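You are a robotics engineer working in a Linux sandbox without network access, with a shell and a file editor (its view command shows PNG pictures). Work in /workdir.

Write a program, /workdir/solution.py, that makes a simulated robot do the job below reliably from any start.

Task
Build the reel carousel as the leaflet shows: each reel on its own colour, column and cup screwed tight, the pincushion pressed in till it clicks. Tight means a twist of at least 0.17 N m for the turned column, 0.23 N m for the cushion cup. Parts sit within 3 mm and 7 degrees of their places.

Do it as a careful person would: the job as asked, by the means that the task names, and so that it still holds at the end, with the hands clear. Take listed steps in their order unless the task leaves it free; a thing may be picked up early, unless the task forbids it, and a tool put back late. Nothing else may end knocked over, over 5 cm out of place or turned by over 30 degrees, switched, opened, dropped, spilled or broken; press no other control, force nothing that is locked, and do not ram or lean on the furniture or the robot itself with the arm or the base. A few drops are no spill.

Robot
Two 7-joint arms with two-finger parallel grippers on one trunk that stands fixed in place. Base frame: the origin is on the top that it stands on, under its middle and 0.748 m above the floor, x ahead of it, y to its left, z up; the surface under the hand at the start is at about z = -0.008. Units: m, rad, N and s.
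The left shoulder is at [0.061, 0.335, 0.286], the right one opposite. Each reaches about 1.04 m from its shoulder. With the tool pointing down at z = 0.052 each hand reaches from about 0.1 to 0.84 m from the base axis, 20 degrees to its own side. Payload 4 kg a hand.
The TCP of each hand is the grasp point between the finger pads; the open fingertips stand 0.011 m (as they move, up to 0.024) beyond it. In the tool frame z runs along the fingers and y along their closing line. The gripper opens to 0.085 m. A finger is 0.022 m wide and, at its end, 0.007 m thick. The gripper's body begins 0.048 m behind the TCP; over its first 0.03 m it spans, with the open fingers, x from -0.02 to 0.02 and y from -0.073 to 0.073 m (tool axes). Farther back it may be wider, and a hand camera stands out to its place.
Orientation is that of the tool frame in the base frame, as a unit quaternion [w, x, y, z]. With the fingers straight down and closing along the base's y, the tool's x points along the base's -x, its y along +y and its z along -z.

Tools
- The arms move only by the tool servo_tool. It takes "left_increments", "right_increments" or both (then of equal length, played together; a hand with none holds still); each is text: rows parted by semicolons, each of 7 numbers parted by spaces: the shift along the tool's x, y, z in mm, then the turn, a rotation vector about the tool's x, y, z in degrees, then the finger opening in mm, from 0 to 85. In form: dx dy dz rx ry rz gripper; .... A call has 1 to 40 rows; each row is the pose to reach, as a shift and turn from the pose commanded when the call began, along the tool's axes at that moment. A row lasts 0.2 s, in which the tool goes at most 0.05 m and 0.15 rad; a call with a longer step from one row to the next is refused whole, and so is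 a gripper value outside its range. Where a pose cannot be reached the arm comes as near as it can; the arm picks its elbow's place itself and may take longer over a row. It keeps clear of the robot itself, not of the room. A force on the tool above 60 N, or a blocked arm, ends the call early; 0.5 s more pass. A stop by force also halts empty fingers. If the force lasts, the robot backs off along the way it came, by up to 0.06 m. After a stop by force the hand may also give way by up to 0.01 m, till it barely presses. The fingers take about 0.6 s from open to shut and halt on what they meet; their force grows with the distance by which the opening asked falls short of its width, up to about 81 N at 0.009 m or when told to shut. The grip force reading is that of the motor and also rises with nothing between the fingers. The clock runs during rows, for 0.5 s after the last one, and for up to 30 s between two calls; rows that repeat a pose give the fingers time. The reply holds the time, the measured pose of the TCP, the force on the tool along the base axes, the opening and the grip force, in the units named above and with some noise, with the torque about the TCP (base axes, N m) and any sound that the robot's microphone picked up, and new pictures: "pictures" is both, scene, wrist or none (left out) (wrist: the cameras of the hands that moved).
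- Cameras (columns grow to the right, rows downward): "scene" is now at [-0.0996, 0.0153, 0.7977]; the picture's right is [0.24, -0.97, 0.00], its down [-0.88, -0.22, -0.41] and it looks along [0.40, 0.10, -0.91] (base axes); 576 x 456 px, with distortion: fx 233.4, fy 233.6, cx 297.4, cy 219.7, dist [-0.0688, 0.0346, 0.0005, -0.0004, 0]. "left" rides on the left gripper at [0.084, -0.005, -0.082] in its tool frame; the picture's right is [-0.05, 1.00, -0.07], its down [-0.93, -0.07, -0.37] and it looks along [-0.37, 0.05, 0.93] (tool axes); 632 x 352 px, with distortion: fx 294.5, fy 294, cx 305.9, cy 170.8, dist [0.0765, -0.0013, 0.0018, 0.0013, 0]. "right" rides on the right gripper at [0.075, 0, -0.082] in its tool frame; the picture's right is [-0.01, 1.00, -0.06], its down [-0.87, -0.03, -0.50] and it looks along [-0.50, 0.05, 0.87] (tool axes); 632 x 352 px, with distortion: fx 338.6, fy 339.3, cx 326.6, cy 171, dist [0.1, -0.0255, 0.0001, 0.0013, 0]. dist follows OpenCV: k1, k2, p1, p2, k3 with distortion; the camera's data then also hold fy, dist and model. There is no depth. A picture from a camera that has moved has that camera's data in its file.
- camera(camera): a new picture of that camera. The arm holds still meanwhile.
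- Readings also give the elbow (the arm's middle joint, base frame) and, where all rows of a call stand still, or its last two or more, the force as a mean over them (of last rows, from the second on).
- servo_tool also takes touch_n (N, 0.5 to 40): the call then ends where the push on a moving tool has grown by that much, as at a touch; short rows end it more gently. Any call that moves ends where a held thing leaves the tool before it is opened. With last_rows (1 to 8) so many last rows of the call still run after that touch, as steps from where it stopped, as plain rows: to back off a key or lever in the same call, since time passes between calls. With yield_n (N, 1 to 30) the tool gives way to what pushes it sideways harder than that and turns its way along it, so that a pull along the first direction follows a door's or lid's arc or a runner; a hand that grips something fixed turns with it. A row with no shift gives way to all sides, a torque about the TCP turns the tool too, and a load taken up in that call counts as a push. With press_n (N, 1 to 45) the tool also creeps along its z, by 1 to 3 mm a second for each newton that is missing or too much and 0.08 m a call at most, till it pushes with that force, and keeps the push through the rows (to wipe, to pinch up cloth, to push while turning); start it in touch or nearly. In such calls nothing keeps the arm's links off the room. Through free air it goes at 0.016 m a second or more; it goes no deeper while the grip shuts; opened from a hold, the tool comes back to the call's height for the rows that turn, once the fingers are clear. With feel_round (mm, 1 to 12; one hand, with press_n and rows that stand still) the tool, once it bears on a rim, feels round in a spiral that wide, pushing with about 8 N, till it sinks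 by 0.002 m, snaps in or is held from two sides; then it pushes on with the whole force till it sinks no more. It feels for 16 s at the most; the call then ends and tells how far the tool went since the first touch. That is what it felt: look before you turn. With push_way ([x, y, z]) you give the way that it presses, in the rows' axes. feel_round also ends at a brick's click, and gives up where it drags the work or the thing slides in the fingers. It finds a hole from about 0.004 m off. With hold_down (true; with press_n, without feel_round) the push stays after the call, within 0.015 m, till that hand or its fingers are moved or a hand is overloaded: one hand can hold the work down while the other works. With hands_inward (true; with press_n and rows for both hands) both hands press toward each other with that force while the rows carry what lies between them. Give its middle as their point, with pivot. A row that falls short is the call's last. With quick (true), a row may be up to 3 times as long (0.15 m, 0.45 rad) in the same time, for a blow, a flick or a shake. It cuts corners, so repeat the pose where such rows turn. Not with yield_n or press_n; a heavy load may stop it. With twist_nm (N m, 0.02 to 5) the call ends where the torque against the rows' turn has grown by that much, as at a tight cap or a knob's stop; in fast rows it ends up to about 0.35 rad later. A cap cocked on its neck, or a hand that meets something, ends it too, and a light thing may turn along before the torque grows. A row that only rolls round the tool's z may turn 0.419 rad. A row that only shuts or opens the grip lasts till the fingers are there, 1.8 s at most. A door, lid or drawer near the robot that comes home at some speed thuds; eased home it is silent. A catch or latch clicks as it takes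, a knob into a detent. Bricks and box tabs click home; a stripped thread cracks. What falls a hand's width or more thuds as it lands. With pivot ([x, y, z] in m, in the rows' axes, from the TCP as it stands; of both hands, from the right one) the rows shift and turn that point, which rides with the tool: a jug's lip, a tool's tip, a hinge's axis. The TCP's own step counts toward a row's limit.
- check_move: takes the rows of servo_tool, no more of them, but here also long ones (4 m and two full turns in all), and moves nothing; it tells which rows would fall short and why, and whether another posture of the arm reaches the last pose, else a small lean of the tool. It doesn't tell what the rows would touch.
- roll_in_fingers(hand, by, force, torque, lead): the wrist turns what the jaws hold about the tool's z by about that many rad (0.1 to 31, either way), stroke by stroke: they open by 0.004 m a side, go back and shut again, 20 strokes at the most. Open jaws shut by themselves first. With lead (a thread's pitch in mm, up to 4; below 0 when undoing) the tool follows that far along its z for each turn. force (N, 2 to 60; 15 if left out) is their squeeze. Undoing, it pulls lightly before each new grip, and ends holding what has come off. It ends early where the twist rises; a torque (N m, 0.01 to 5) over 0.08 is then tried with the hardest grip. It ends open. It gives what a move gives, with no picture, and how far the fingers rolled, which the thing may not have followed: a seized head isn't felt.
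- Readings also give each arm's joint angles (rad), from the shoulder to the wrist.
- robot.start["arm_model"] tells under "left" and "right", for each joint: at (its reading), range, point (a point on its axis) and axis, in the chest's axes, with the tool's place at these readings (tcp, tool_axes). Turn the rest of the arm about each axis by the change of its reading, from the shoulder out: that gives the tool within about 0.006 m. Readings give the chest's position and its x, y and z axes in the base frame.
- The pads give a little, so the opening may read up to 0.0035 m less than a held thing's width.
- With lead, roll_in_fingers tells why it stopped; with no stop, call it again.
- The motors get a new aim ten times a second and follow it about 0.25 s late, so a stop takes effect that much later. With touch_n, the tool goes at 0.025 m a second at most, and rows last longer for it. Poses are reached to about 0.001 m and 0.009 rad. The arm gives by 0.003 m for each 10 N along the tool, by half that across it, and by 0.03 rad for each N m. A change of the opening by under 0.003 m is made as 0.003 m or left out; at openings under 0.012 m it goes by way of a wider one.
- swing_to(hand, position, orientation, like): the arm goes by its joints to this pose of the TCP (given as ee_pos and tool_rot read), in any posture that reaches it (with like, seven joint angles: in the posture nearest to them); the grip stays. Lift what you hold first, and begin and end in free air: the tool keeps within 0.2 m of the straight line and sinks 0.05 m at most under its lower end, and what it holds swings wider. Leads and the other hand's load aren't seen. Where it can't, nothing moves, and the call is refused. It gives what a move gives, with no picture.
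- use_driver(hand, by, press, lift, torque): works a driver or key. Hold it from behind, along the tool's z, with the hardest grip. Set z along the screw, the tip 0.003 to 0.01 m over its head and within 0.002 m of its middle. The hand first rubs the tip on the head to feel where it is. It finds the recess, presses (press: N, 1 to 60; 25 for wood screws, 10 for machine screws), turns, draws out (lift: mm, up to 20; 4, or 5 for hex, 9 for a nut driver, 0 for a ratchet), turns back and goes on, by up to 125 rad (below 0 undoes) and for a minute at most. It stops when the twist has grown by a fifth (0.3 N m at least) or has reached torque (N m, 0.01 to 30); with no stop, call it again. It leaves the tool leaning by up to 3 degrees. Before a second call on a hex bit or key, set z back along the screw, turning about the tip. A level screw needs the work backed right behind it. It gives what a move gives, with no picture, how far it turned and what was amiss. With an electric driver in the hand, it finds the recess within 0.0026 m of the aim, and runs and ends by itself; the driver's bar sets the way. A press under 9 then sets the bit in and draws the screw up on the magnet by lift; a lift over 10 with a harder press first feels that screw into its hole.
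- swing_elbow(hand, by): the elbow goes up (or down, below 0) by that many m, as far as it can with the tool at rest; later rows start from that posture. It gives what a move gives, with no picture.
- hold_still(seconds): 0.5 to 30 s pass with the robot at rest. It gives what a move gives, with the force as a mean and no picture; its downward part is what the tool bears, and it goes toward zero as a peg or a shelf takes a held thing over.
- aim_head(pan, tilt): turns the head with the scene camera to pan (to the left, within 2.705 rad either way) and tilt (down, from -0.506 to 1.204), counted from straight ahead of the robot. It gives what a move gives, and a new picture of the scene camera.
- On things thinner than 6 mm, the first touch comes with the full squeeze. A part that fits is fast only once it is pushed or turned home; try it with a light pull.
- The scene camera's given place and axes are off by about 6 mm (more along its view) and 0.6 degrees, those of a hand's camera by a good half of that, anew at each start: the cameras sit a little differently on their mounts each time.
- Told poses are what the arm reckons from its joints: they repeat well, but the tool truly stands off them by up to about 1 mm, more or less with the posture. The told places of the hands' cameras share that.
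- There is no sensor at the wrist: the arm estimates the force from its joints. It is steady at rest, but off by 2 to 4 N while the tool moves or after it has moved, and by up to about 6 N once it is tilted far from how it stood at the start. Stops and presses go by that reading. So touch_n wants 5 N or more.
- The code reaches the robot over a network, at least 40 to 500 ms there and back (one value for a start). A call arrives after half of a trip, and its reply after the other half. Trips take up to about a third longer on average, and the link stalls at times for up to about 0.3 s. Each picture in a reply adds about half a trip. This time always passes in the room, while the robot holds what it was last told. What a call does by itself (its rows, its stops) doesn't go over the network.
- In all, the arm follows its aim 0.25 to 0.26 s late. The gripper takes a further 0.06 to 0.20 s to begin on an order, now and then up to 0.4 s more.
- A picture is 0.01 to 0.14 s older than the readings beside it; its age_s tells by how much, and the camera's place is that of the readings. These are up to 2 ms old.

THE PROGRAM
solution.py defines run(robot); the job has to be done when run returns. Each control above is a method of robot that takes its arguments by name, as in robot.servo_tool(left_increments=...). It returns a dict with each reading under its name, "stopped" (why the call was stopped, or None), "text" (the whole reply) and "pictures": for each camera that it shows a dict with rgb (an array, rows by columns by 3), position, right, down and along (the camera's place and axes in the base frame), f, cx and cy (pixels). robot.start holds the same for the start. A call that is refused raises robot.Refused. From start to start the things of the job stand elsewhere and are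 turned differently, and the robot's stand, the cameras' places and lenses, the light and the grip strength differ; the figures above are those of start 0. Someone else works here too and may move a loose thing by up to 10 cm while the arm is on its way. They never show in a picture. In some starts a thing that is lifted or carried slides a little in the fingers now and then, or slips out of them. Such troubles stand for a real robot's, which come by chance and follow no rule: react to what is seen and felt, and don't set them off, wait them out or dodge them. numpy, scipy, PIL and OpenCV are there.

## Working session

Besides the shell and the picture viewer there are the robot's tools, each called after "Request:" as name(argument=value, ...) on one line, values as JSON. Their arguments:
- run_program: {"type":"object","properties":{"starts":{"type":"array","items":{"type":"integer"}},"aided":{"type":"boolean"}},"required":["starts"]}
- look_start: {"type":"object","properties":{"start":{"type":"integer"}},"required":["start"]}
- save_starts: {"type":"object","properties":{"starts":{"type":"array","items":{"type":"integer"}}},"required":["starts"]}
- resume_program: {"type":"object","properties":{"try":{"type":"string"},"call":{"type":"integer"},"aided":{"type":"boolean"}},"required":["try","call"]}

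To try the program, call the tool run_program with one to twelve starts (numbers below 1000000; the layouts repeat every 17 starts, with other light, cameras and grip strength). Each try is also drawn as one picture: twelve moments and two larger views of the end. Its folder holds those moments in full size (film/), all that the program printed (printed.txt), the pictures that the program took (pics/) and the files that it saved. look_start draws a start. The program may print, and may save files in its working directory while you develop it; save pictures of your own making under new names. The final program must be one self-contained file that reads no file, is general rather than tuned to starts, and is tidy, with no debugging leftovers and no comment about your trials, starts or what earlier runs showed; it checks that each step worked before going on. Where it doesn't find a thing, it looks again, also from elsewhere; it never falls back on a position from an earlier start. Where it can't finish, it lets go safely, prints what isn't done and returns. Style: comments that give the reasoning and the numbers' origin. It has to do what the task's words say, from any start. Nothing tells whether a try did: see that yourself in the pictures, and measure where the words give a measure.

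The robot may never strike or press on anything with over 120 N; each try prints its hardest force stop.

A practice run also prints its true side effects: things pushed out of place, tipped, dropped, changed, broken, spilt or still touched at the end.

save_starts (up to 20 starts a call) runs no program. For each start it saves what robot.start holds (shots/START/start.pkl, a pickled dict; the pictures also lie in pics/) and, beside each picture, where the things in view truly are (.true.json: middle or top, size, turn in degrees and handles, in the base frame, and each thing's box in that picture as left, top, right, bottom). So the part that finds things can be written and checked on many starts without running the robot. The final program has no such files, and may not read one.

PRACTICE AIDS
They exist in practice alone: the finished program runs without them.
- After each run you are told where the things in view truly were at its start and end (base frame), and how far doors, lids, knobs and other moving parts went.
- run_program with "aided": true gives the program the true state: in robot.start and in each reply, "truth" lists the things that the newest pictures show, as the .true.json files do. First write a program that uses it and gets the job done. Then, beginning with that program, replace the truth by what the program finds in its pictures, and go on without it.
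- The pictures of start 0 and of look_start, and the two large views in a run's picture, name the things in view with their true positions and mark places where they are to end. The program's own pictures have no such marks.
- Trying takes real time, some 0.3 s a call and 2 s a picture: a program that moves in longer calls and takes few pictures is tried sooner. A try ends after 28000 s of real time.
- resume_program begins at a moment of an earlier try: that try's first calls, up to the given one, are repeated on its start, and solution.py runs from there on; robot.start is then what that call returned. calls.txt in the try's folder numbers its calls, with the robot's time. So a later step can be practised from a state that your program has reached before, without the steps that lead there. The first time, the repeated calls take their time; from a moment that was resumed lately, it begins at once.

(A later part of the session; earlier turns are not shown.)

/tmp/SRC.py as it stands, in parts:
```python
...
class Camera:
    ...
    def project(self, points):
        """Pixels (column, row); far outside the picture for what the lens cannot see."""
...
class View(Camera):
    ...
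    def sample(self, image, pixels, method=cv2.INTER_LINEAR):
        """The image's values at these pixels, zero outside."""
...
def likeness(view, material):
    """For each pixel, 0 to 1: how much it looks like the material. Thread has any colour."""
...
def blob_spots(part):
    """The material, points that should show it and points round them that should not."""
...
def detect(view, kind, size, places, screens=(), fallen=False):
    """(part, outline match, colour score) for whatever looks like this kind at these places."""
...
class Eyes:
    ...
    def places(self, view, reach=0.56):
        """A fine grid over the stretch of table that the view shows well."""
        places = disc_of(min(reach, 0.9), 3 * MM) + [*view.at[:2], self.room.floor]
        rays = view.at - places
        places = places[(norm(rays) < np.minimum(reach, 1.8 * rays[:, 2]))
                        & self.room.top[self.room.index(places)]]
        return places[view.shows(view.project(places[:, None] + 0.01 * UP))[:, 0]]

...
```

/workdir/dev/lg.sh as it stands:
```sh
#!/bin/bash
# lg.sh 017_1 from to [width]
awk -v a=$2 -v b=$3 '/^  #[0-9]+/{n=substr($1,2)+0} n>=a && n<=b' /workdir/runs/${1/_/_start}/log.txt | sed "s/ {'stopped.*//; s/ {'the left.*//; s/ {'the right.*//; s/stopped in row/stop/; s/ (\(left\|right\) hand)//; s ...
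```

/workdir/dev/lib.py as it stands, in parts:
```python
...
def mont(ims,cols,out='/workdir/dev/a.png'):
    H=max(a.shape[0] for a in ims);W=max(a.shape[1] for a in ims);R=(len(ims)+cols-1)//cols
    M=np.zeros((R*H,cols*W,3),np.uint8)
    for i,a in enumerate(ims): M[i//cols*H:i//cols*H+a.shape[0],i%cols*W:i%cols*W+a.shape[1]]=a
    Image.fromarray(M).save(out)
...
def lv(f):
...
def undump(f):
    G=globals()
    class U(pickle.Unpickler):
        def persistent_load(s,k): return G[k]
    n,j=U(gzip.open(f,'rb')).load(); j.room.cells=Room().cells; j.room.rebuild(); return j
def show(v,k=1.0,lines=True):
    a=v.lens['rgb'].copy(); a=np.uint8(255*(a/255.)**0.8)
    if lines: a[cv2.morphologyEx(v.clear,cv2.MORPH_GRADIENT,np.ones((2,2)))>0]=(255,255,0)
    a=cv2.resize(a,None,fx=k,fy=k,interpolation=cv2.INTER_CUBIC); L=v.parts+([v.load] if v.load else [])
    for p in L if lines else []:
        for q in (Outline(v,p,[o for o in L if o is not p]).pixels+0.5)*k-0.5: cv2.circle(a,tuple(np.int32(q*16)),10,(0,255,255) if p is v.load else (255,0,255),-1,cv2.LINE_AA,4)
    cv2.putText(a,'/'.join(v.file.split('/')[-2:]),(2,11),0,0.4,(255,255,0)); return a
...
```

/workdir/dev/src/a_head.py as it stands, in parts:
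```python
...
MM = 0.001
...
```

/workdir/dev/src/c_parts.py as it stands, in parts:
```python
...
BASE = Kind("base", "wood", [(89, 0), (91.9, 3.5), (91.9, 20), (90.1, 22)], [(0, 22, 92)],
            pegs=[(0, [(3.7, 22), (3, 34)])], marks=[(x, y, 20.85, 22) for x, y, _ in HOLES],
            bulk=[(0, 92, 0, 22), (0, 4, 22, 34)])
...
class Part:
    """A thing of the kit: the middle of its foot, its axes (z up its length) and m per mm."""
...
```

View /workdir/runs/022_start22/film.png

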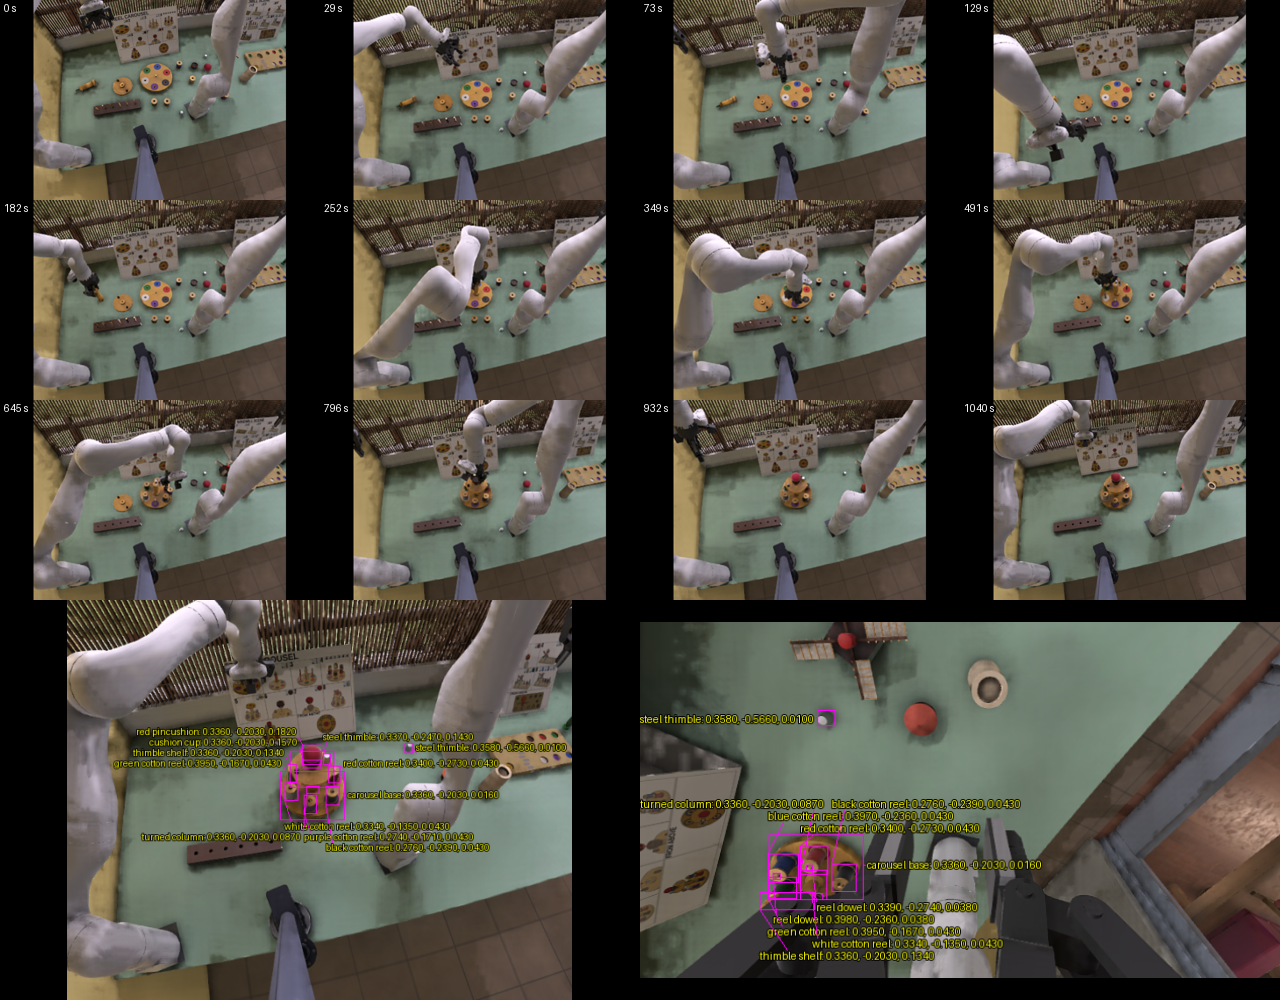

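```bash
cd /workdir/dev && cat > t_b.py <<'E'
from lib import *
d='/workdir/runs/022_start26/'; j=undump(sorted(glob.glob(d+'s*.gz'))[-1]); ims=[]
for f in sorted(glob.glob(d+'v*.gz'))[2:]:
    v=lv(f); P=j.eyes.places(v,1.3)
    B=Part(BASE,np.array([.314,.18,-.002]),np.eye(3),1.03*MM); _,i,o=blob_spots(B)
    print(f[-8:],[(round(s*1000,2),round(m,2),round(sc,2)) for s in np.arange(0.91,1.11,.03)*MM for p,m,sc in detect(v,BASE,s,P)],np.median(v.sample(v.colour,v.project(i)),0),v.table_tint)
    ims+=[show(v,0.8),cv2.resize(np.uint8(np.dstack([likeness(v,'wood'),v.table*.5,likeness(v,'brown')])*255),None,fx=.8,fy=.8)]
mont(ims[:2],2)
E
python3 t_b.py; ./lg.sh 022_22 356 392 210 | grep -av "^Trying\|  base\|picture"
```

```text
v0010.gz [] [ 0.09 -0.21 -0.16] [-0.13 -0.03]
v0011.gz [] [ 0.1  -0.22 -0.16] [-0.13 -0.03]
v0012.gz [] [ 0.07 -0.19 -0.19] [-0.13 -0.03]
  #356 t594 r n1  [  60.5 -526.5   41. ] h-1.83 l0.39 F [-2.0, 0.5, 2.1] w33.6/0 g34 e0.00 q0.6,0.1,-0.2 
  #357 t596 r n5  [  60.  -526.7   95.5] h-1.83 l0.39 F [-0.8, 1.5, -1.4] w33.6/0 g34 e0.00 q0.4,0.1,-0.1 
== deliver #357 t596
  #358 t601 r n32  [ 304.6 -292.3  200.3] h0.85 l0.40 F [-0.8, 1.2, 1.7] w0.0/0 g27 e0.10 q0.4,-0.8,0.4 heard: thud | stop 24: the held thing left the tool; 
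!! TROUBLE #358 in deliver: the right hand was stopped on its way: stop 24: the held thing left the tool; the commanded pose is now the measured one
  #359 t602 r n1  [ 304.6 -292.3  200.3] h0.85 l0.40 F [-0.6, 0.8, 1.4] w46.5/46 g0 e0.10 q0.4,-0.8,0.4 
== pick #359 t602 reel
  #360 t605 r n7  [ 281.8 -320.   209. ] h1.15 l-0.35 F [-0.5, 1.6, 0.0] w85.1/85 g0 e0.15 q0.4,-1.9,0.0 
  #362 t612 r n13  [ 332.1 -292.   210.2] h-0.34 l0.00 F [0.3, 0.4, 1.8] w85.1/85 g0 e0.09 q-0.2,-1.8,-0.3 
  tri reel[ 302. -279.   43.] err[-3.2  0.3 -0. ] tilt180 purple 0.73
  tri reel[ 302. -279.   43.] err[-3.1  0.5 -0. ] tilt180 purple 0.70
  rummage reel [ 305. -292.   38.] ['reel[ 302. -279.   46.] err[-3.2  0.3  2.9] tilt180 purple'] cpu11.7
  grasp reel[ 302. -279.   46.] left h-0.14 l0.00 cpu1.4
  #364 t625 r n14  [ 265.5 -616.2  397.2] h-1.07 l-0.01 F [-0.8, 1.0, -0.2] w85.1/85 g0 e0.14 q-0.3,-1.6,-0.3 right hand out of reach, approached as far as the arm can: row 11 (row 11: joint 1 at its end (1 is 
!! TROUBLE #364 in pick: right hand out of reach, approached as far as the arm can: row 11 (row 11: joint 1 at its end (1 is at the shoulder); short by 0.022 m and 0.035 rad)
== pick #364 t625 reel
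  grasp reel[ 302. -279.   46.] left h3.00 l-0.00 cpu1.3
  #365 t627 r n2  [ 245.1 -586.4  358.9] h-0.95 l-0.01 F [-0.1, 0.1, 0.9] w85.1/85 g0 e0.11 q-0.2,-1.5,-0.3 
  #366 swing_to {'hand': 'right', 'position': [0.2451, -0.5864, 0.3589], 'orientation': [-0.002, 0.89, -0.456, 0.004], 'like': [-2.1910720301304747, -0.15266666666666667, -1.0073333333333334, 1.66, -0.253, 1.49
  #367 swing_to {'hand': 'right', 'position': [0.2456, -0.5868, 0.3585], 'orientation': [-0.002, 0.89, -0.456, 0.005], 'like': [-1.3996080451957118, 0.0385, -0.4625, 1.667, 0.028, 1.44, -0.024]} [-1.51, 0.024, 
  #368 swing_to {'hand': 'right', 'position': [0.2455, -0.5868, 0.3587], 'orientation': [-0.002, 0.889, -0.457, 0.005], 'like': [-0.9472160903914237, 0.03, 0.0, 1.674, 0.005, 1.44, -0.002]} [-1.51, 0.024, -0.56
  #369 t636 r n5  [ 157.8 -697.1  459.8] h-1.31 l-0.00 F [0.1, 2.1, 0.7] w85.1/85 g0 e0.03 q0.2,-0.4,0.1 
  #370 t639 l n8  [456.2  68.1 368.7] h-1.31 l-0.00 F [-0.2, -1.3, -1.7] w45.6/46 g0 e0.01 q0.4,-0.1,0.0 
  #371 t641 l n8  [ 412.1 -120.1  273.8] h-2.36 l0.01 F [0.9, -0.9, -0.8] w45.6/46 g0 e0.04 q0.7,-0.3,0.2 
  #372 t643 l n8  [ 302.  -279.5  158.3] h3.01 l0.00 F [-1.1, -0.9, -0.4] w45.6/46 g0 e0.06 q1.0,-0.5,0.4 
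  #373 t645 l n2  [ 302.2 -279.8  117.9] h3.01 l-0.01 F [-0.2, -0.8, 0.1] w45.6/46 g0 e0.06 q1.0,-0.5,0.4 
  confirm [-1.4  0.1  0. ] m0.73  err[-4.6  0.4  2.9] tilt180 purple
  #375 t646 l n1  [ 301.1 -278.6  101.7] h3.01 l0.01 F [-0.1, -2.2, 1.0] w45.6/46 g0 e0.06 q1.1,-0.4,0.4 
  #376 t648 l n8 {'touch_n': 8} [ 300.5 -278.6   63.4] h3.01 l0.00 F [-0.4, -0.3, -0.4] w45.6/46 g0 e0.06 q1.1,-0.4,0.4 
  #377 t650 l n1  [ 300.4 -278.5   63.6] h3.01 l0.00 F [-0.5, -0.3, -0.3] w33.9/0 g34 e0.06 q1.1,-0.4,0.4 
  #378 t651 l n5  [ 300.7 -278.6  117.7] h3.01 l-0.00 F [-1.9, -2.2, -0.9] w33.9/0 g33 e0.06 q1.0,-0.4,0.4 
== deliver #378 t651
== put_down #378 t651 reel[ 150. -175.   20.]
  #379 t654 l n8  [ 279.1 -235.   158.3] h-2.72 l0.11 F [-0.4, -3.3, -1.3] w33.9/0 g34 e0.04 q0.8,-0.3,0.3 
  #380 t656 l n8  [ 235.4 -139.7  166.8] h-1.66 l0.16 F [-0.1, -1.5, -0.1] w33.9/0 g34 e0.02 q0.7,-0.1,0.1 
  #381 t658 l n8  [ 151.1 -179.1   67.5] h-1.30 l0.16 F [0.4, 0.9, -0.9] w33.9/0 g34 e0.01 q0.8,0.0,-0.0 
  load d [-0.  0.  0.] foot [ 3.4  0.  39.7] tilt0.000 share0.57 m0.22 m0 0.22  err[ 1.4 -4.4  2. ] tilt171 purple cpu0.0
  #383 t660 l n3  [ 150.9 -177.3   47.1] h-1.30 l0.15 F [-0.6, -0.8, 0.3] w33.9/0 g34 e0.00 q0.9,0.0,-0.0 
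  #384 t662 l n11 {'touch_n': 5} [ 151.  -177.6   41.5] h-1.31 l0.15 F [-0.9, -0.5, -0.3] w33.9/0 g34 e0.01 q0.9,0.0,-0.0 stop 8: TOUCH
  #385 t663 l n1  [ 151.  -177.6   41.3] h-1.31 l0.15 F [-0.9, -0.7, -0.7] w45.6/46 g0 e0.01 q0.9,0.0,-0.0 
  #386 t664 l n5  [ 150.6 -177.6   95.5] h-1.31 l0.15 F [0.8, -0.4, -1.2] w45.6/46 g0 e0.01 q0.8,-0.0,-0.0 
== pick #386 t664 reel
  grasp reel[ 150. -175.   20.] left h4.97 l-0.00 cpu0.2
  #387 t666 l n4  [ 149.8 -175.    92.7] h-1.31 l-0.00 F [1.1, -0.7, -1.3] w45.6/46 g0 e0.01 q0.7,-0.0,0.0 
  confirm [-2.1  8.   0. ] m0.81  err[ 0.2 -1.1  0.2] tilt180 purple
!! TROUBLE #388 in pick: the reel has moved
  #389 t667 l n2  [ 150.1 -175.1  107.7] h-1.31 l-0.00 F [-1.1, -1.6, -0.6] w45.6/46 g0 e0.01 q0.7,-0.0,0.0 
== pick #389 t667 reel
  grasp reel[ 148. -167.   20.] left h2.88 l-0.00 cpu0.2
  #390 t670 l n8  [ 149.4 -171.3  107.2] h-2.36 l0.00 F [1.1, -1.9, -1.3] w45.6/46 g0 e0.06 q0.7,-0.3,0.2 
  #391 t672 l n8  [ 148.  -167.3  108. ] h2.88 l-0.00 F [-0.1, -1.8, 0.3] w45.6/46 g0 e0.10 q0.8,-0.6,0.5 
  #392 t673 l n2  [ 148.2 -166.7   91.9] h2.88 l-0.00 F [-1.0, -0.9, 2.3] w45.6/46 g0 e0.10 q0.8,-0.6,0.5 
```

View /workdir/dev/a.png

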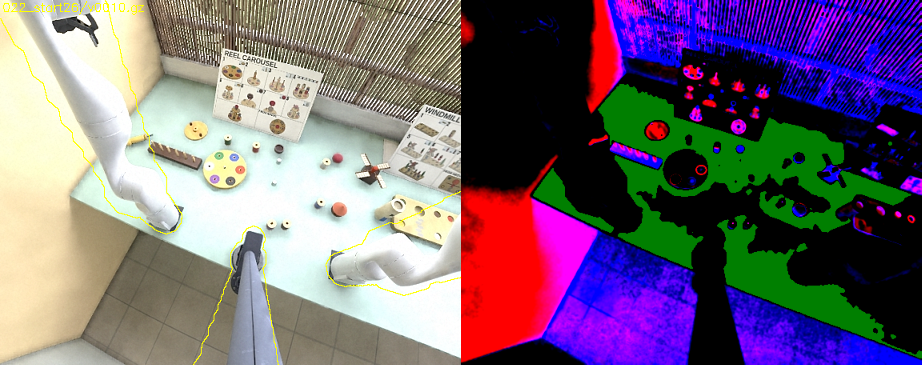

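```bash
cd /workdir && wc -l dev/src/*.py && cat dev/src/a_head.py dev/src/b_robot.py dev/src/c_parts.py dev/src/d_view.py
```

```text
    72 dev/src/a_head.py
    90 dev/src/b_robot.py
   166 dev/src/c_parts.py
   114 dev/src/d_view.py
   192 dev/src/e_fit.py
   248 dev/src/f_find.py
    86 dev/src/g_room.py
   274 dev/src/h_arm.py
   336 dev/src/i_eyes.py
   204 dev/src/j_plan.py
   358 dev/src/k_job.py
  2140 total
"""Builds the reel carousel in the leaflet's order.

Column, six dowels, six reels, thimble shelf, cushion cup, pincushion, two thimbles.

Every part is a solid of revolution, so one outline model serves to find it, to measure
it and to keep the hand clear of it. The hand cameras are calibrated on the carousel's
base, which also gives the table's height and the kit's size. Each part is looked at just
before it is gripped, looked at in the fingers, set in by feel and looked at in its place.
Lengths are in m, angles in rad and forces in N, unless a comment says mm.
"""
from collections import namedtuple
from contextlib import suppress
from copy import copy
from itertools import chain, permutations, product

import cv2
import numpy as np
from scipy import ndimage
from scipy.optimize import least_squares, linear_sum_assignment
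from scipy.spatial.transform import Rotation

MM = 0.001
UP = np.array([0.0, 0.0, 1.0])


class Trouble(Exception):
    """A step did not work; it may be tried again after a new look."""


class NoWay(Trouble):
    """No free route leads to a pose; nothing has moved."""


def wrap(angle):
    return (angle + np.pi) % (2 * np.pi) - np.pi


def norm(v):
    return np.sqrt((v * v).sum(-1))


def unit(v):
    return v / np.maximum(norm(v), 1e-12)[..., None]


def level(angle):
    """The level unit vector(s) at this bearing."""
    return np.stack([np.cos(angle), np.sin(angle), np.zeros_like(angle)], -1)


def bearing(v):
    return float(np.arctan2(v[1], v[0]))


def turn_y(angle):
    c, s = np.cos(angle), np.sin(angle)
    return np.array([[c, 0, s], [0, 1, 0], [-s, 0, c]])


def turn_z(angle):
    c, s = np.cos(angle), np.sin(angle)
    return np.array([[c, -s, 0], [s, c, 0], [0, 0, 1]])


def turn_by(vector):
    return cv2.Rodrigues(np.asarray(vector, float))[0]


def around(count):
    return np.arange(count) * (2 * np.pi / count)


# ---------------------------------------------------------------- the robot's build

SIDE = {"left": 1, "right": -1}
# From robot.start["arm_model"]: shoulder, elbow and wrist are as good as points, and the
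# right arm mirrors the left one.
SHOULDER = {hand: np.array([0.06, 0.33 * side, 0.286]) for hand, side in SIDE.items()}
UPPER_ARM, FOREARM, WRIST_TO_TCP = 0.4208, 0.3144, 0.3095
WIDE_OPEN = 85 * MM


class Pose(namedtuple("Pose", "at heading lean")):
    """A tool pose whose jaws close along a level line.

    heading is the bearing of the camera's side of the hand; lean tips the wrist that way.
    """

    @property
    def axes(self):
        return turn_z(self.heading) @ turn_y(self.lean) * [1, -1, -1]

    @property
    def wrist(self):
        return self.at - WRIST_TO_TCP * self.axes[:, 2]

    def shifted(self, by):
        return self._replace(at=self.at + by)


def posture(hand, pose):
    """The elbow of the elbow-up posture, and how far (rad) the joints stay from trouble."""
    reach = pose.wrist - SHOULDER[hand]
    span = np.clip(norm(reach), 0.12, UPPER_ARM + FOREARM - 1e-4)
    bend = np.arccos((span**2 - UPPER_ARM**2 - FOREARM**2) / (2 * UPPER_ARM * FOREARM))
    pitch = np.arctan2(norm(reach[:2]), reach[2]) - np.arcsin(FOREARM * np.sin(bend) / span)
    plane = turn_z(bearing(reach))
    elbow = SHOULDER[hand] + UPPER_ARM * plane @ turn_y(pitch)[:, 2]
    rest = (plane @ turn_y(pitch + bend)).T @ pose.axes
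    twist, nod = np.arctan2(rest[1, 2], rest[0, 2]), np.arccos(np.clip(rest[2, 2], -1, 1))
    outward, roll = SIDE[hand] * bearing(reach), wrap(bearing(reach) - pose.heading)
    roll += wrap(np.arctan2(-rest[2, 1], rest[2, 0]) - roll)
    # The joints end at 2.53 (elbow), 2.04 (nod) and 3.05 (swing, roll). A straight elbow or
    # wrist is singular, and a forearm twisted past 2.2 is about to flip the wrist over.
    # Inward, the arm can swing no farther than to the mast.
    return elbow, min(2 * (2.53 - bend), bend - 0.2, 2.04 - nod, nod - 0.1,
                      3.05 - max(abs(roll), outward), 2.2 - abs(twist), 2.2 + outward)


def fingertip(opening):
    """How far the tips stand beyond the TCP: they swing on 57 mm links, from 11 to 24 mm."""
    return np.sqrt(0.057**2 - (opening / 2 - 0.006) ** 2) - 0.0328


def hand_balls(opening):
    """The hand as balls (x, y, z, radius) in the tool frame, from side views of it, in mm."""
    half, tip, part = opening / 2 / MM, fingertip(opening) / MM, opening / WIDE_OPEN
    side = [(x, half + 3.5, tip - 4, 4) for x in (-8, 0, 8)]
    side += [(x, half + 7, tip - up, 6.5) for x in (-5, 5) for up in (12, 23, 34)]
    side += [(0, half + 8 + 10 * part, tip - 48, 13), (0, 36 + 22 * part, -48, 17),
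             (0, 48 + 10 * part, -72, 19), (0, 18, -70, 22),
             (78, 8, -101, 24), (58, 25, -152, 24)]
    middle = [(-43, 0, -101, 21)] + [(0, 0, -back, 43) for back in (128, 170, 215, 260)]
    return np.vstack([side, np.multiply(side, [1, -1, 1, 1]), middle]) * MM


def rod(start, end, radius, count):
    return np.c_[np.linspace(start, end, count), np.full(count, radius)]


def placed(balls, at, axes):
    return np.c_[at + balls[:, :3] @ axes.T, balls[:, 3]]


def gap(balls, others):
    """The least distance between two sets of balls."""
    apart = norm(balls[:, None, :3] - others[None, :, :3])
    return (apart - balls[:, None, 3] - others[None, :, 3]).min()


def stand_balls(hand):
    top = SHOULDER[hand]
    return np.vstack([rod(top * [1, 1, 0], top, 0.049, 14), np.r_[top, 0.07]])


# The camera mast as the hand cameras show it: pedestal, foot plate and backward leaning pole.
MAST = np.vstack([rod([0, 0, 0], [0, 0, 0.06], 0.05, 4),
                  rod([-0.06, 0, 0.1], [0.06, 0, 0.1], 0.03, 7),
                  rod([0, 0, 0.12], [-0.2, 0, 0.75], 0.028, 24),
                  [-0.13, 0, 0.8, 0.08]])


# ---------------------------------------------------------------- the kit

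class Kind:
    """A part's shape in mm, at the kit's nominal size; z runs up from the middle of its foot.

    profile: (radius, z) corners of the turned body. pegs: (x, profile) of further bodies.
    marks: (x, y, radius, z) of holes and painted discs. frame: corners of a flat top.
    bulk: (x, radius, z, z) cylinders that enclose it. blobs: (x, z, radius) of patches that
    show its material from above. grip: its width between the pads, the z of the pads' ends
    when it stands, and the z of their middle when it lies. tilts: the degrees from upright at
    which it rests on the table, the usual way first.
    """

    def __init__(self, name, material, profile, blobs, grip=None, marks=(), pegs=(), frame=(),
                 bulk=None, tilts=(0,)):
        self.name, self.material, self.grip, self.marks = name, material, grip, marks
        self.tilts = np.radians(tilts)
        self.blobs, self.frame = np.array(blobs, float), np.array(frame, float)
        self.bulk = np.array(bulk or [(0, max(profile)[0], 0, profile[-1][1])], float)
        self.radius, self.height = self.bulk[:, [1, 3]].max(0)
        self.solids, core = [], []
        for x, body in [(0, profile), *pegs] if profile else pegs:
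            corners = np.array([(0, body[0][1]), *body, (0, body[-1][1])], float)
            self.solids.append((x, corners, unit(np.diff(corners, axis=0)[:, ::-1] * [1, -1])))
            for low, high in zip(corners[1:-2], corners[2:-1]):
                cuts = np.linspace(low, high, int(abs(high[0] - low[0]) / 2) + 2)
                core += [(x, 0, (a[1] + b[1]) / 2, *UP, min(a[0], b[0]) - 0.2, (b[1] - a[1]) / 2 - 0.1)
                         for a, b in zip(cuts, cuts[1:])]
        # Cylinders just inside the surface: they tell what the part hides of itself.
        self.core = np.reshape(core, (-1, 8))


# The shapes are measured on close pictures. The whole kit is larger or smaller by one
# factor, which the calibration finds.
HOLES = 66 * level(around(6))
SLOTS = 40 * (np.arange(6) - 2.5)
PEGS = (42, -42)
BASE = Kind("base", "wood", [(89, 0), (91.9, 3.5), (91.9, 20), (90.1, 22)], [(0, 22, 92)],
            pegs=[(0, [(3.7, 22), (3, 34)])], marks=[(x, y, 20.85, 22) for x, y, _ in HOLES],
            bulk=[(0, 92, 0, 22), (0, 4, 22, 34)])
HOLDER = Kind("dowel holder", "brown", [], [(x, 24, 25) for x in SLOTS],
              frame=[(125, 25, 24), (-125, 25, 24), (-125, -25, 24), (125, -25, 24)],
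              pegs=[(x, [(4, 24), (4, 70)]) for x in SLOTS], bulk=[(x, 30, 0, 24) for x in SLOTS])
COLUMN = Kind("column", "wood", [(18, 0), (18, 14), (11.7, 22), (13.5, 31), (13.5, 74), (11, 83),
                                 (16, 89), (16, 94.7)], [(0, z, 14) for z in range(10, 91, 20)],
              grip=(32, 76, 54), pegs=[(0, [(3.6, 94.7), (3.4, 123.7)])], marks=[(0, 0, 4.5, 0)],
              bulk=[(0, 18, 0, 18), (0, 16, 0, 95), (0, 3.5, 0, 124)], tilts=(90, 0))
DOWEL = Kind("dowel", "wood", [(4, 0.4), (3.9, 63.6)], [(0, z, 4) for z in range(4, 61, 14)],
             grip=(8, 40, 48), tilts=(90, 0))
REEL = Kind("reel", "wood", [(15.8, 0.6), (15.8, 2), (15.2, 3.5), (15.2, 39), (16, 40.5), (16, 42)],
            [(0, 42, 16)], grip=(32, 16, 24), marks=[(0, 0, 4.9, 0), (0, 0, 4.9, 42)], tilts=(0, 90))
SHELF = Kind("shelf", "wood", [(55.5, 0), (55.5, 7.5)], [(0, 8, 56)], grip=(28, 10, 0),
             pegs=[(0, [(13.8, 8), (13.8, 20)])] + [(x, [(6.2, 8), (6, 18), (4.2, 22)]) for x in PEGS],
             marks=[(0, 0, 4.4, 20), (0, 0, 4.4, 0)],
             bulk=[(0, 56, 0, 8), (0, 14, 0, 20)] + [(x, 6.5, 0, 22) for x in PEGS])
CUP = Kind("cup", "brown", [(14, 0), (14, 6), (20.3, 11), (20.7, 26.2)], [(0, 20, 21)], grip=(42, 7, 19),
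           marks=[(0, 0, 16.6, 26.2), (0, 0, 4, 0)], bulk=[(0, 14, 0, 11), (0, 20.7, 11, 26.2)],
           tilts=(0, 60, 90, 180))
CUSHION = Kind("pincushion", "red", [(16.5, 0), (16.5, 8), (22.2, 12), (23.4, 19), (22.3, 26),
                                     (19.2, 31), (10, 34.5), (1, 35.4)], [(0, 20, 23.4)], grip=(47, 12, 21),
               bulk=[(0, 16.5, 0, 32), (0, 23.4, 13, 26), (0, 8, 0, 35.4)], tilts=(0, 65, 105, 145, 180))
THIMBLE = Kind("thimble", "steel", [(10, 0), (8.4, 18), (7, 24)], [(0, 23, 7)], grip=(18.5, 3, 12),
               tilts=(0, 95, 180))


class Part:
    """A thing of the kit: the middle of its foot, its axes (z up its length) and m per mm."""

    def __init__(self, kind, foot, axes, size):
        self.kind, self.foot, self.axes, self.size = kind, foot, axes, size
        # doubtful: its tilt, or its place in the fingers, is too unsure to aim it at a seat.
        self.seated = self.tight = self.checked = self.doubtful = False
        self.thread = []

    @property
    def axis(self):
        return self.axes[:, 2]

    @property
    def yaw(self):
        return bearing(self.axes[:, 0])

    @property
    def upright(self):
        return self.axis[2] > 0.7

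    @property
    def plumb(self):
        return abs(self.axis[2]) > 0.99

    @property
    def tilt(self):
        return np.arccos(np.clip(self.axis[2], -1, 1))

    @property
    def middle(self):
        return self.point(0, 0, self.kind.height / 2)

    @property
    def bottom(self):
        rows = self.cylinders()
        return (rows[:, 2] - rows[:, 6] * norm(rows[:, 3:5]) - rows[:, 7] * abs(rows[:, 5])).min()

    def point(self, x, y, z):
        return self.foot + self.axes @ [x, y, z] * self.size

    def world(self, points):
        return self.foot + points @ self.axes.T * self.size

    def local(self, points):
        return (points - self.foot) @ self.axes / self.size

    def become(self, other):
        self.foot, self.axes = other.foot, other.axes

    def moved(self, shift, turn=np.eye(3)):
        """A copy, turned about its middle and shifted."""
        return self.carried(self.middle + shift - turn @ self.middle, turn)

    def turned(self, angle):
        return self.moved(np.zeros(3), turn_z(angle))

    def carried(self, at, axes):
        """A copy in the base frame of a part that is given in this tool frame."""
        twin = copy(self)
        twin.foot, twin.axes = at + axes @ self.foot, axes @ self.axes
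        return twin

    def held(self, at, axes):
        """A copy in this tool frame."""
        return self.carried(-axes.T @ at, axes.T)

    def cylinders(self):
        """Rows of middle, axis, radius and half height."""
        x, radius, low, high = self.kind.bulk.T
        middles = self.world(np.c_[x, 0 * x, (low + high) / 2])
        return np.c_[middles, np.tile(self.axis, (len(x), 1)), radius * self.size,
                     (high - low) / 2 * self.size]

    def balls(self):
        """Small balls round the rims of its cylinders."""
        rims = [radius * level(around(6 + int(radius / 4))) + [x, 0, z]
                for x, radius, low, high in self.kind.bulk for z in (low, (low + high) / 2, high)]
        points = self.world(np.vstack(rims))
        return np.c_[points, np.full(len(points), MM)]


def resting(kind, size, tilt, yaw=0.0):
    """A part that rests on the level of the origin, with its middle over it."""
    part = Part(kind, np.zeros(3), turn_z(yaw) @ turn_y(tilt), size)
    return part.moved(-part.middle * [1, 1, 0] - part.bottom * UP)


def cylinders_of(parts):
    return np.vstack([np.zeros((0, 8))] + [part.cylinders() for part in parts])


def cylinder_gap(balls, cylinders):
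    offset = balls[:, None, :3] - cylinders[:, :3]
    along = (offset * cylinders[:, 3:6]).sum(-1)
    out = np.sqrt(np.maximum((offset**2).sum(-1) - along**2, 0)) - cylinders[:, 6]
    past = np.abs(along) - cylinders[:, 7]
    apart = np.hypot(np.maximum(out, 0), np.maximum(past, 0)) + np.minimum(np.maximum(out, past), 0)
    return (apart - balls[:, 3:]).min(initial=1.0)


# ---------------------------------------------------------------- pictures

class Camera:
    """A pinhole with OpenCV's distortion, at a place and with axes (right, down, along)."""

    def __init__(self, lens, at, axes):
        self.lens, self.at, self.axes = lens, at, axes
        self.height, self.width = lens["rgb"].shape[:2]

    def project(self, points):
        """Pixels (column, row); far outside the picture for what the lens cannot see."""
        lens = self.lens
        q = (points - self.at) @ self.axes
        depth = np.maximum(q[..., 2], 1e-4)
        x, y = q[..., 0] / depth, q[..., 1] / depth
        k1, k2, p1, p2, k3 = lens.get("dist", np.zeros(5))
        # Beyond the picture's corners the polynomial folds back, so it is held there.
        r2 = np.minimum(x * x + y * y, 0.3 * (self.width**2 + self.height**2) / lens["f"] ** 2)
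        gain = 1 + r2 * (k1 + r2 * (k2 + r2 * k3)) + np.clip(2 * (p1 * y + p2 * x), -0.1, 0.1)
        return np.stack([lens["f"] * (x * gain + p2 * r2) + lens["cx"],
                         lens.get("fy", lens["f"]) * (y * gain + p1 * r2) + lens["cy"]], -1)


class View(Camera):
    """One picture, and how far each pixel sees before the robot itself is in the way."""

    def __init__(self, picture, correction):
        axes = np.c_[picture["right"], picture["down"], picture["along"]]
        self.told = np.array(picture["position"]), Rotation.from_matrix(axes).as_matrix()
        super().__init__(picture, *self.told)
        self.correct(correction)
        self.image = cv2.GaussianBlur(np.float32(picture["rgb"]), (0, 0), 0.7)
        # Ratios of the channels hardly change with shade or exposure.
        logs = np.log(cv2.GaussianBlur(self.image, (0, 0), 0.7) + 8)
        self.tint = np.ascontiguousarray(logs[..., ::2] - logs[..., 1:2])
        self.light = logs.mean(-1)
        self.depth = np.full((self.height, self.width), np.inf, np.float32)
        # Edge directions as doubled angles, of length one where the edge is well above the noise.
        dy, dx = np.gradient(self.image, axis=(0, 1))
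        xx, xy, yy = (cv2.GaussianBlur((a * b).sum(-1), (0, 0), 0.8)
                      for a, b in ((dx, dx), (dx, dy), (dy, dy)))
        self.noise = max(float(np.sqrt(np.percentile(xx + yy, 30))), 1.2)
        self.grain = np.dstack([xx - yy, 2 * xy]) / (xx + yy + 6 * self.noise**2)[..., None]

    def correct(self, correction):
        """Shifts and turns the camera, in its own axes, from where it was told to be."""
        at, axes = self.told
        self.at, self.axes = at + axes @ correction[:3], axes @ turn_by(correction[3:])

    def cover(self, points, image, value=0.0):
        """Paints the convex body with these corners into an image."""
        pixels = np.clip(self.project(points[(points - self.at) @ self.axes[:, 2] > 0.01]), -3000, 3000)
        if len(pixels):
            cv2.fillConvexPoly(image, cv2.convexHull(np.int32(pixels.round())), value)

    def cover_balls(self, balls):
        spokes, balls = level(around(10)), balls[np.argsort(-norm(balls[:, :3] - self.at))]
        for ball in balls[(balls[:, :3] - self.at) @ self.axes[:, 2] > 2 * balls[:, 3]]:
            ray = unit(ball[:3] - self.at)
            across = unit(np.cross(ray, self.axes[:, 0]))
            self.cover(ball[:3] + 1.15 * ball[3] * spokes @ [across, np.cross(ray, across), ray],
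                       self.depth, norm(ball[:3] - self.at) - ball[3] / 2)

    def cover_fingers(self, at, axes, opening, margin):
        half, tip = opening / 2, fingertip(opening)
        pad = [(0.011, half - margin, tip + margin), (0.011, half + 0.008 + margin, tip + margin),
               (0.011, half + 0.013 + margin, tip - 0.005), (0.011, half - margin, tip - 0.04),
               (0.011, half + 0.014 + margin, tip - 0.04)]
        links = [(0.019, half + 0.002, tip - 0.036), (0.014, half + 0.033, tip - 0.036),
                 (0.019, 0.008, -0.06), (0.019, 0.075, -0.06)]
        for body in (pad, links):
            for side in (-1, 1):
                corners = [(s * (x + margin), side * y, z) for x, y, z in body for s in (-1, 1)]
                self.cover(at + np.array(corners) @ axes.T, self.depth)

    def sample(self, image, pixels, method=cv2.INTER_LINEAR):
        """The image's values at these pixels, zero outside."""
        shape = pixels.shape[:-1] + image.shape[2:]
        if not pixels.size:
            return np.zeros(shape, image.dtype)
        rows = np.float32(np.clip(pixels, -9, 3000)).reshape(-1, pixels.shape[-2], 2)
        return np.concatenate([cv2.remap(image, rows[first:first + 30000], None, method)
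                               for first in range(0, len(rows), 30000)]).reshape(shape)

    @property
    def clear(self):
        return np.uint8(self.depth == np.inf)

    def shows(self, pixels):
        return self.sample(self.depth, pixels, cv2.INTER_NEAREST) == np.inf

    def find_table(self, tint=None):
        """Marks the table's pixels, and takes colours as relative to the table's from here on.

        Without a tint from an earlier picture of the same camera, the table is the
        commonest greenish colour on the plane in front of the robot.
        """
        x, y = np.meshgrid(np.arange(0.05, 0.5, 0.01), np.arange(-0.7, 0.7, 0.01))
        pixels = self.project(np.stack([x, y, 0 * x], -1))
        if tint is None:
            tints = self.sample(self.tint, pixels)[self.shows(pixels)]
            some = tints[:: len(tints) // 200 + 1]
            votes = (norm(some[:, None] - tints) < 0.05).sum(1)
            tint = some[(votes * np.where(some[:, 0] < -0.04, 1, 0.1)).argmax()]
        near = (norm(self.tint - tint) < 0.09) & (self.clear > 0)
        enough = near.sum() > 2000
        self.table_tint = np.median(self.tint[near], 0) if enough else tint
        self.tint -= self.table_tint
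        self.light -= np.median(self.light[near] if enough else self.light)
        table = np.uint8((norm(self.tint) < 0.09) & (self.light > -0.7)) & self.clear
        self.table = cv2.medianBlur(table, 3)
        self.colour = np.dstack([self.tint, self.light])
```

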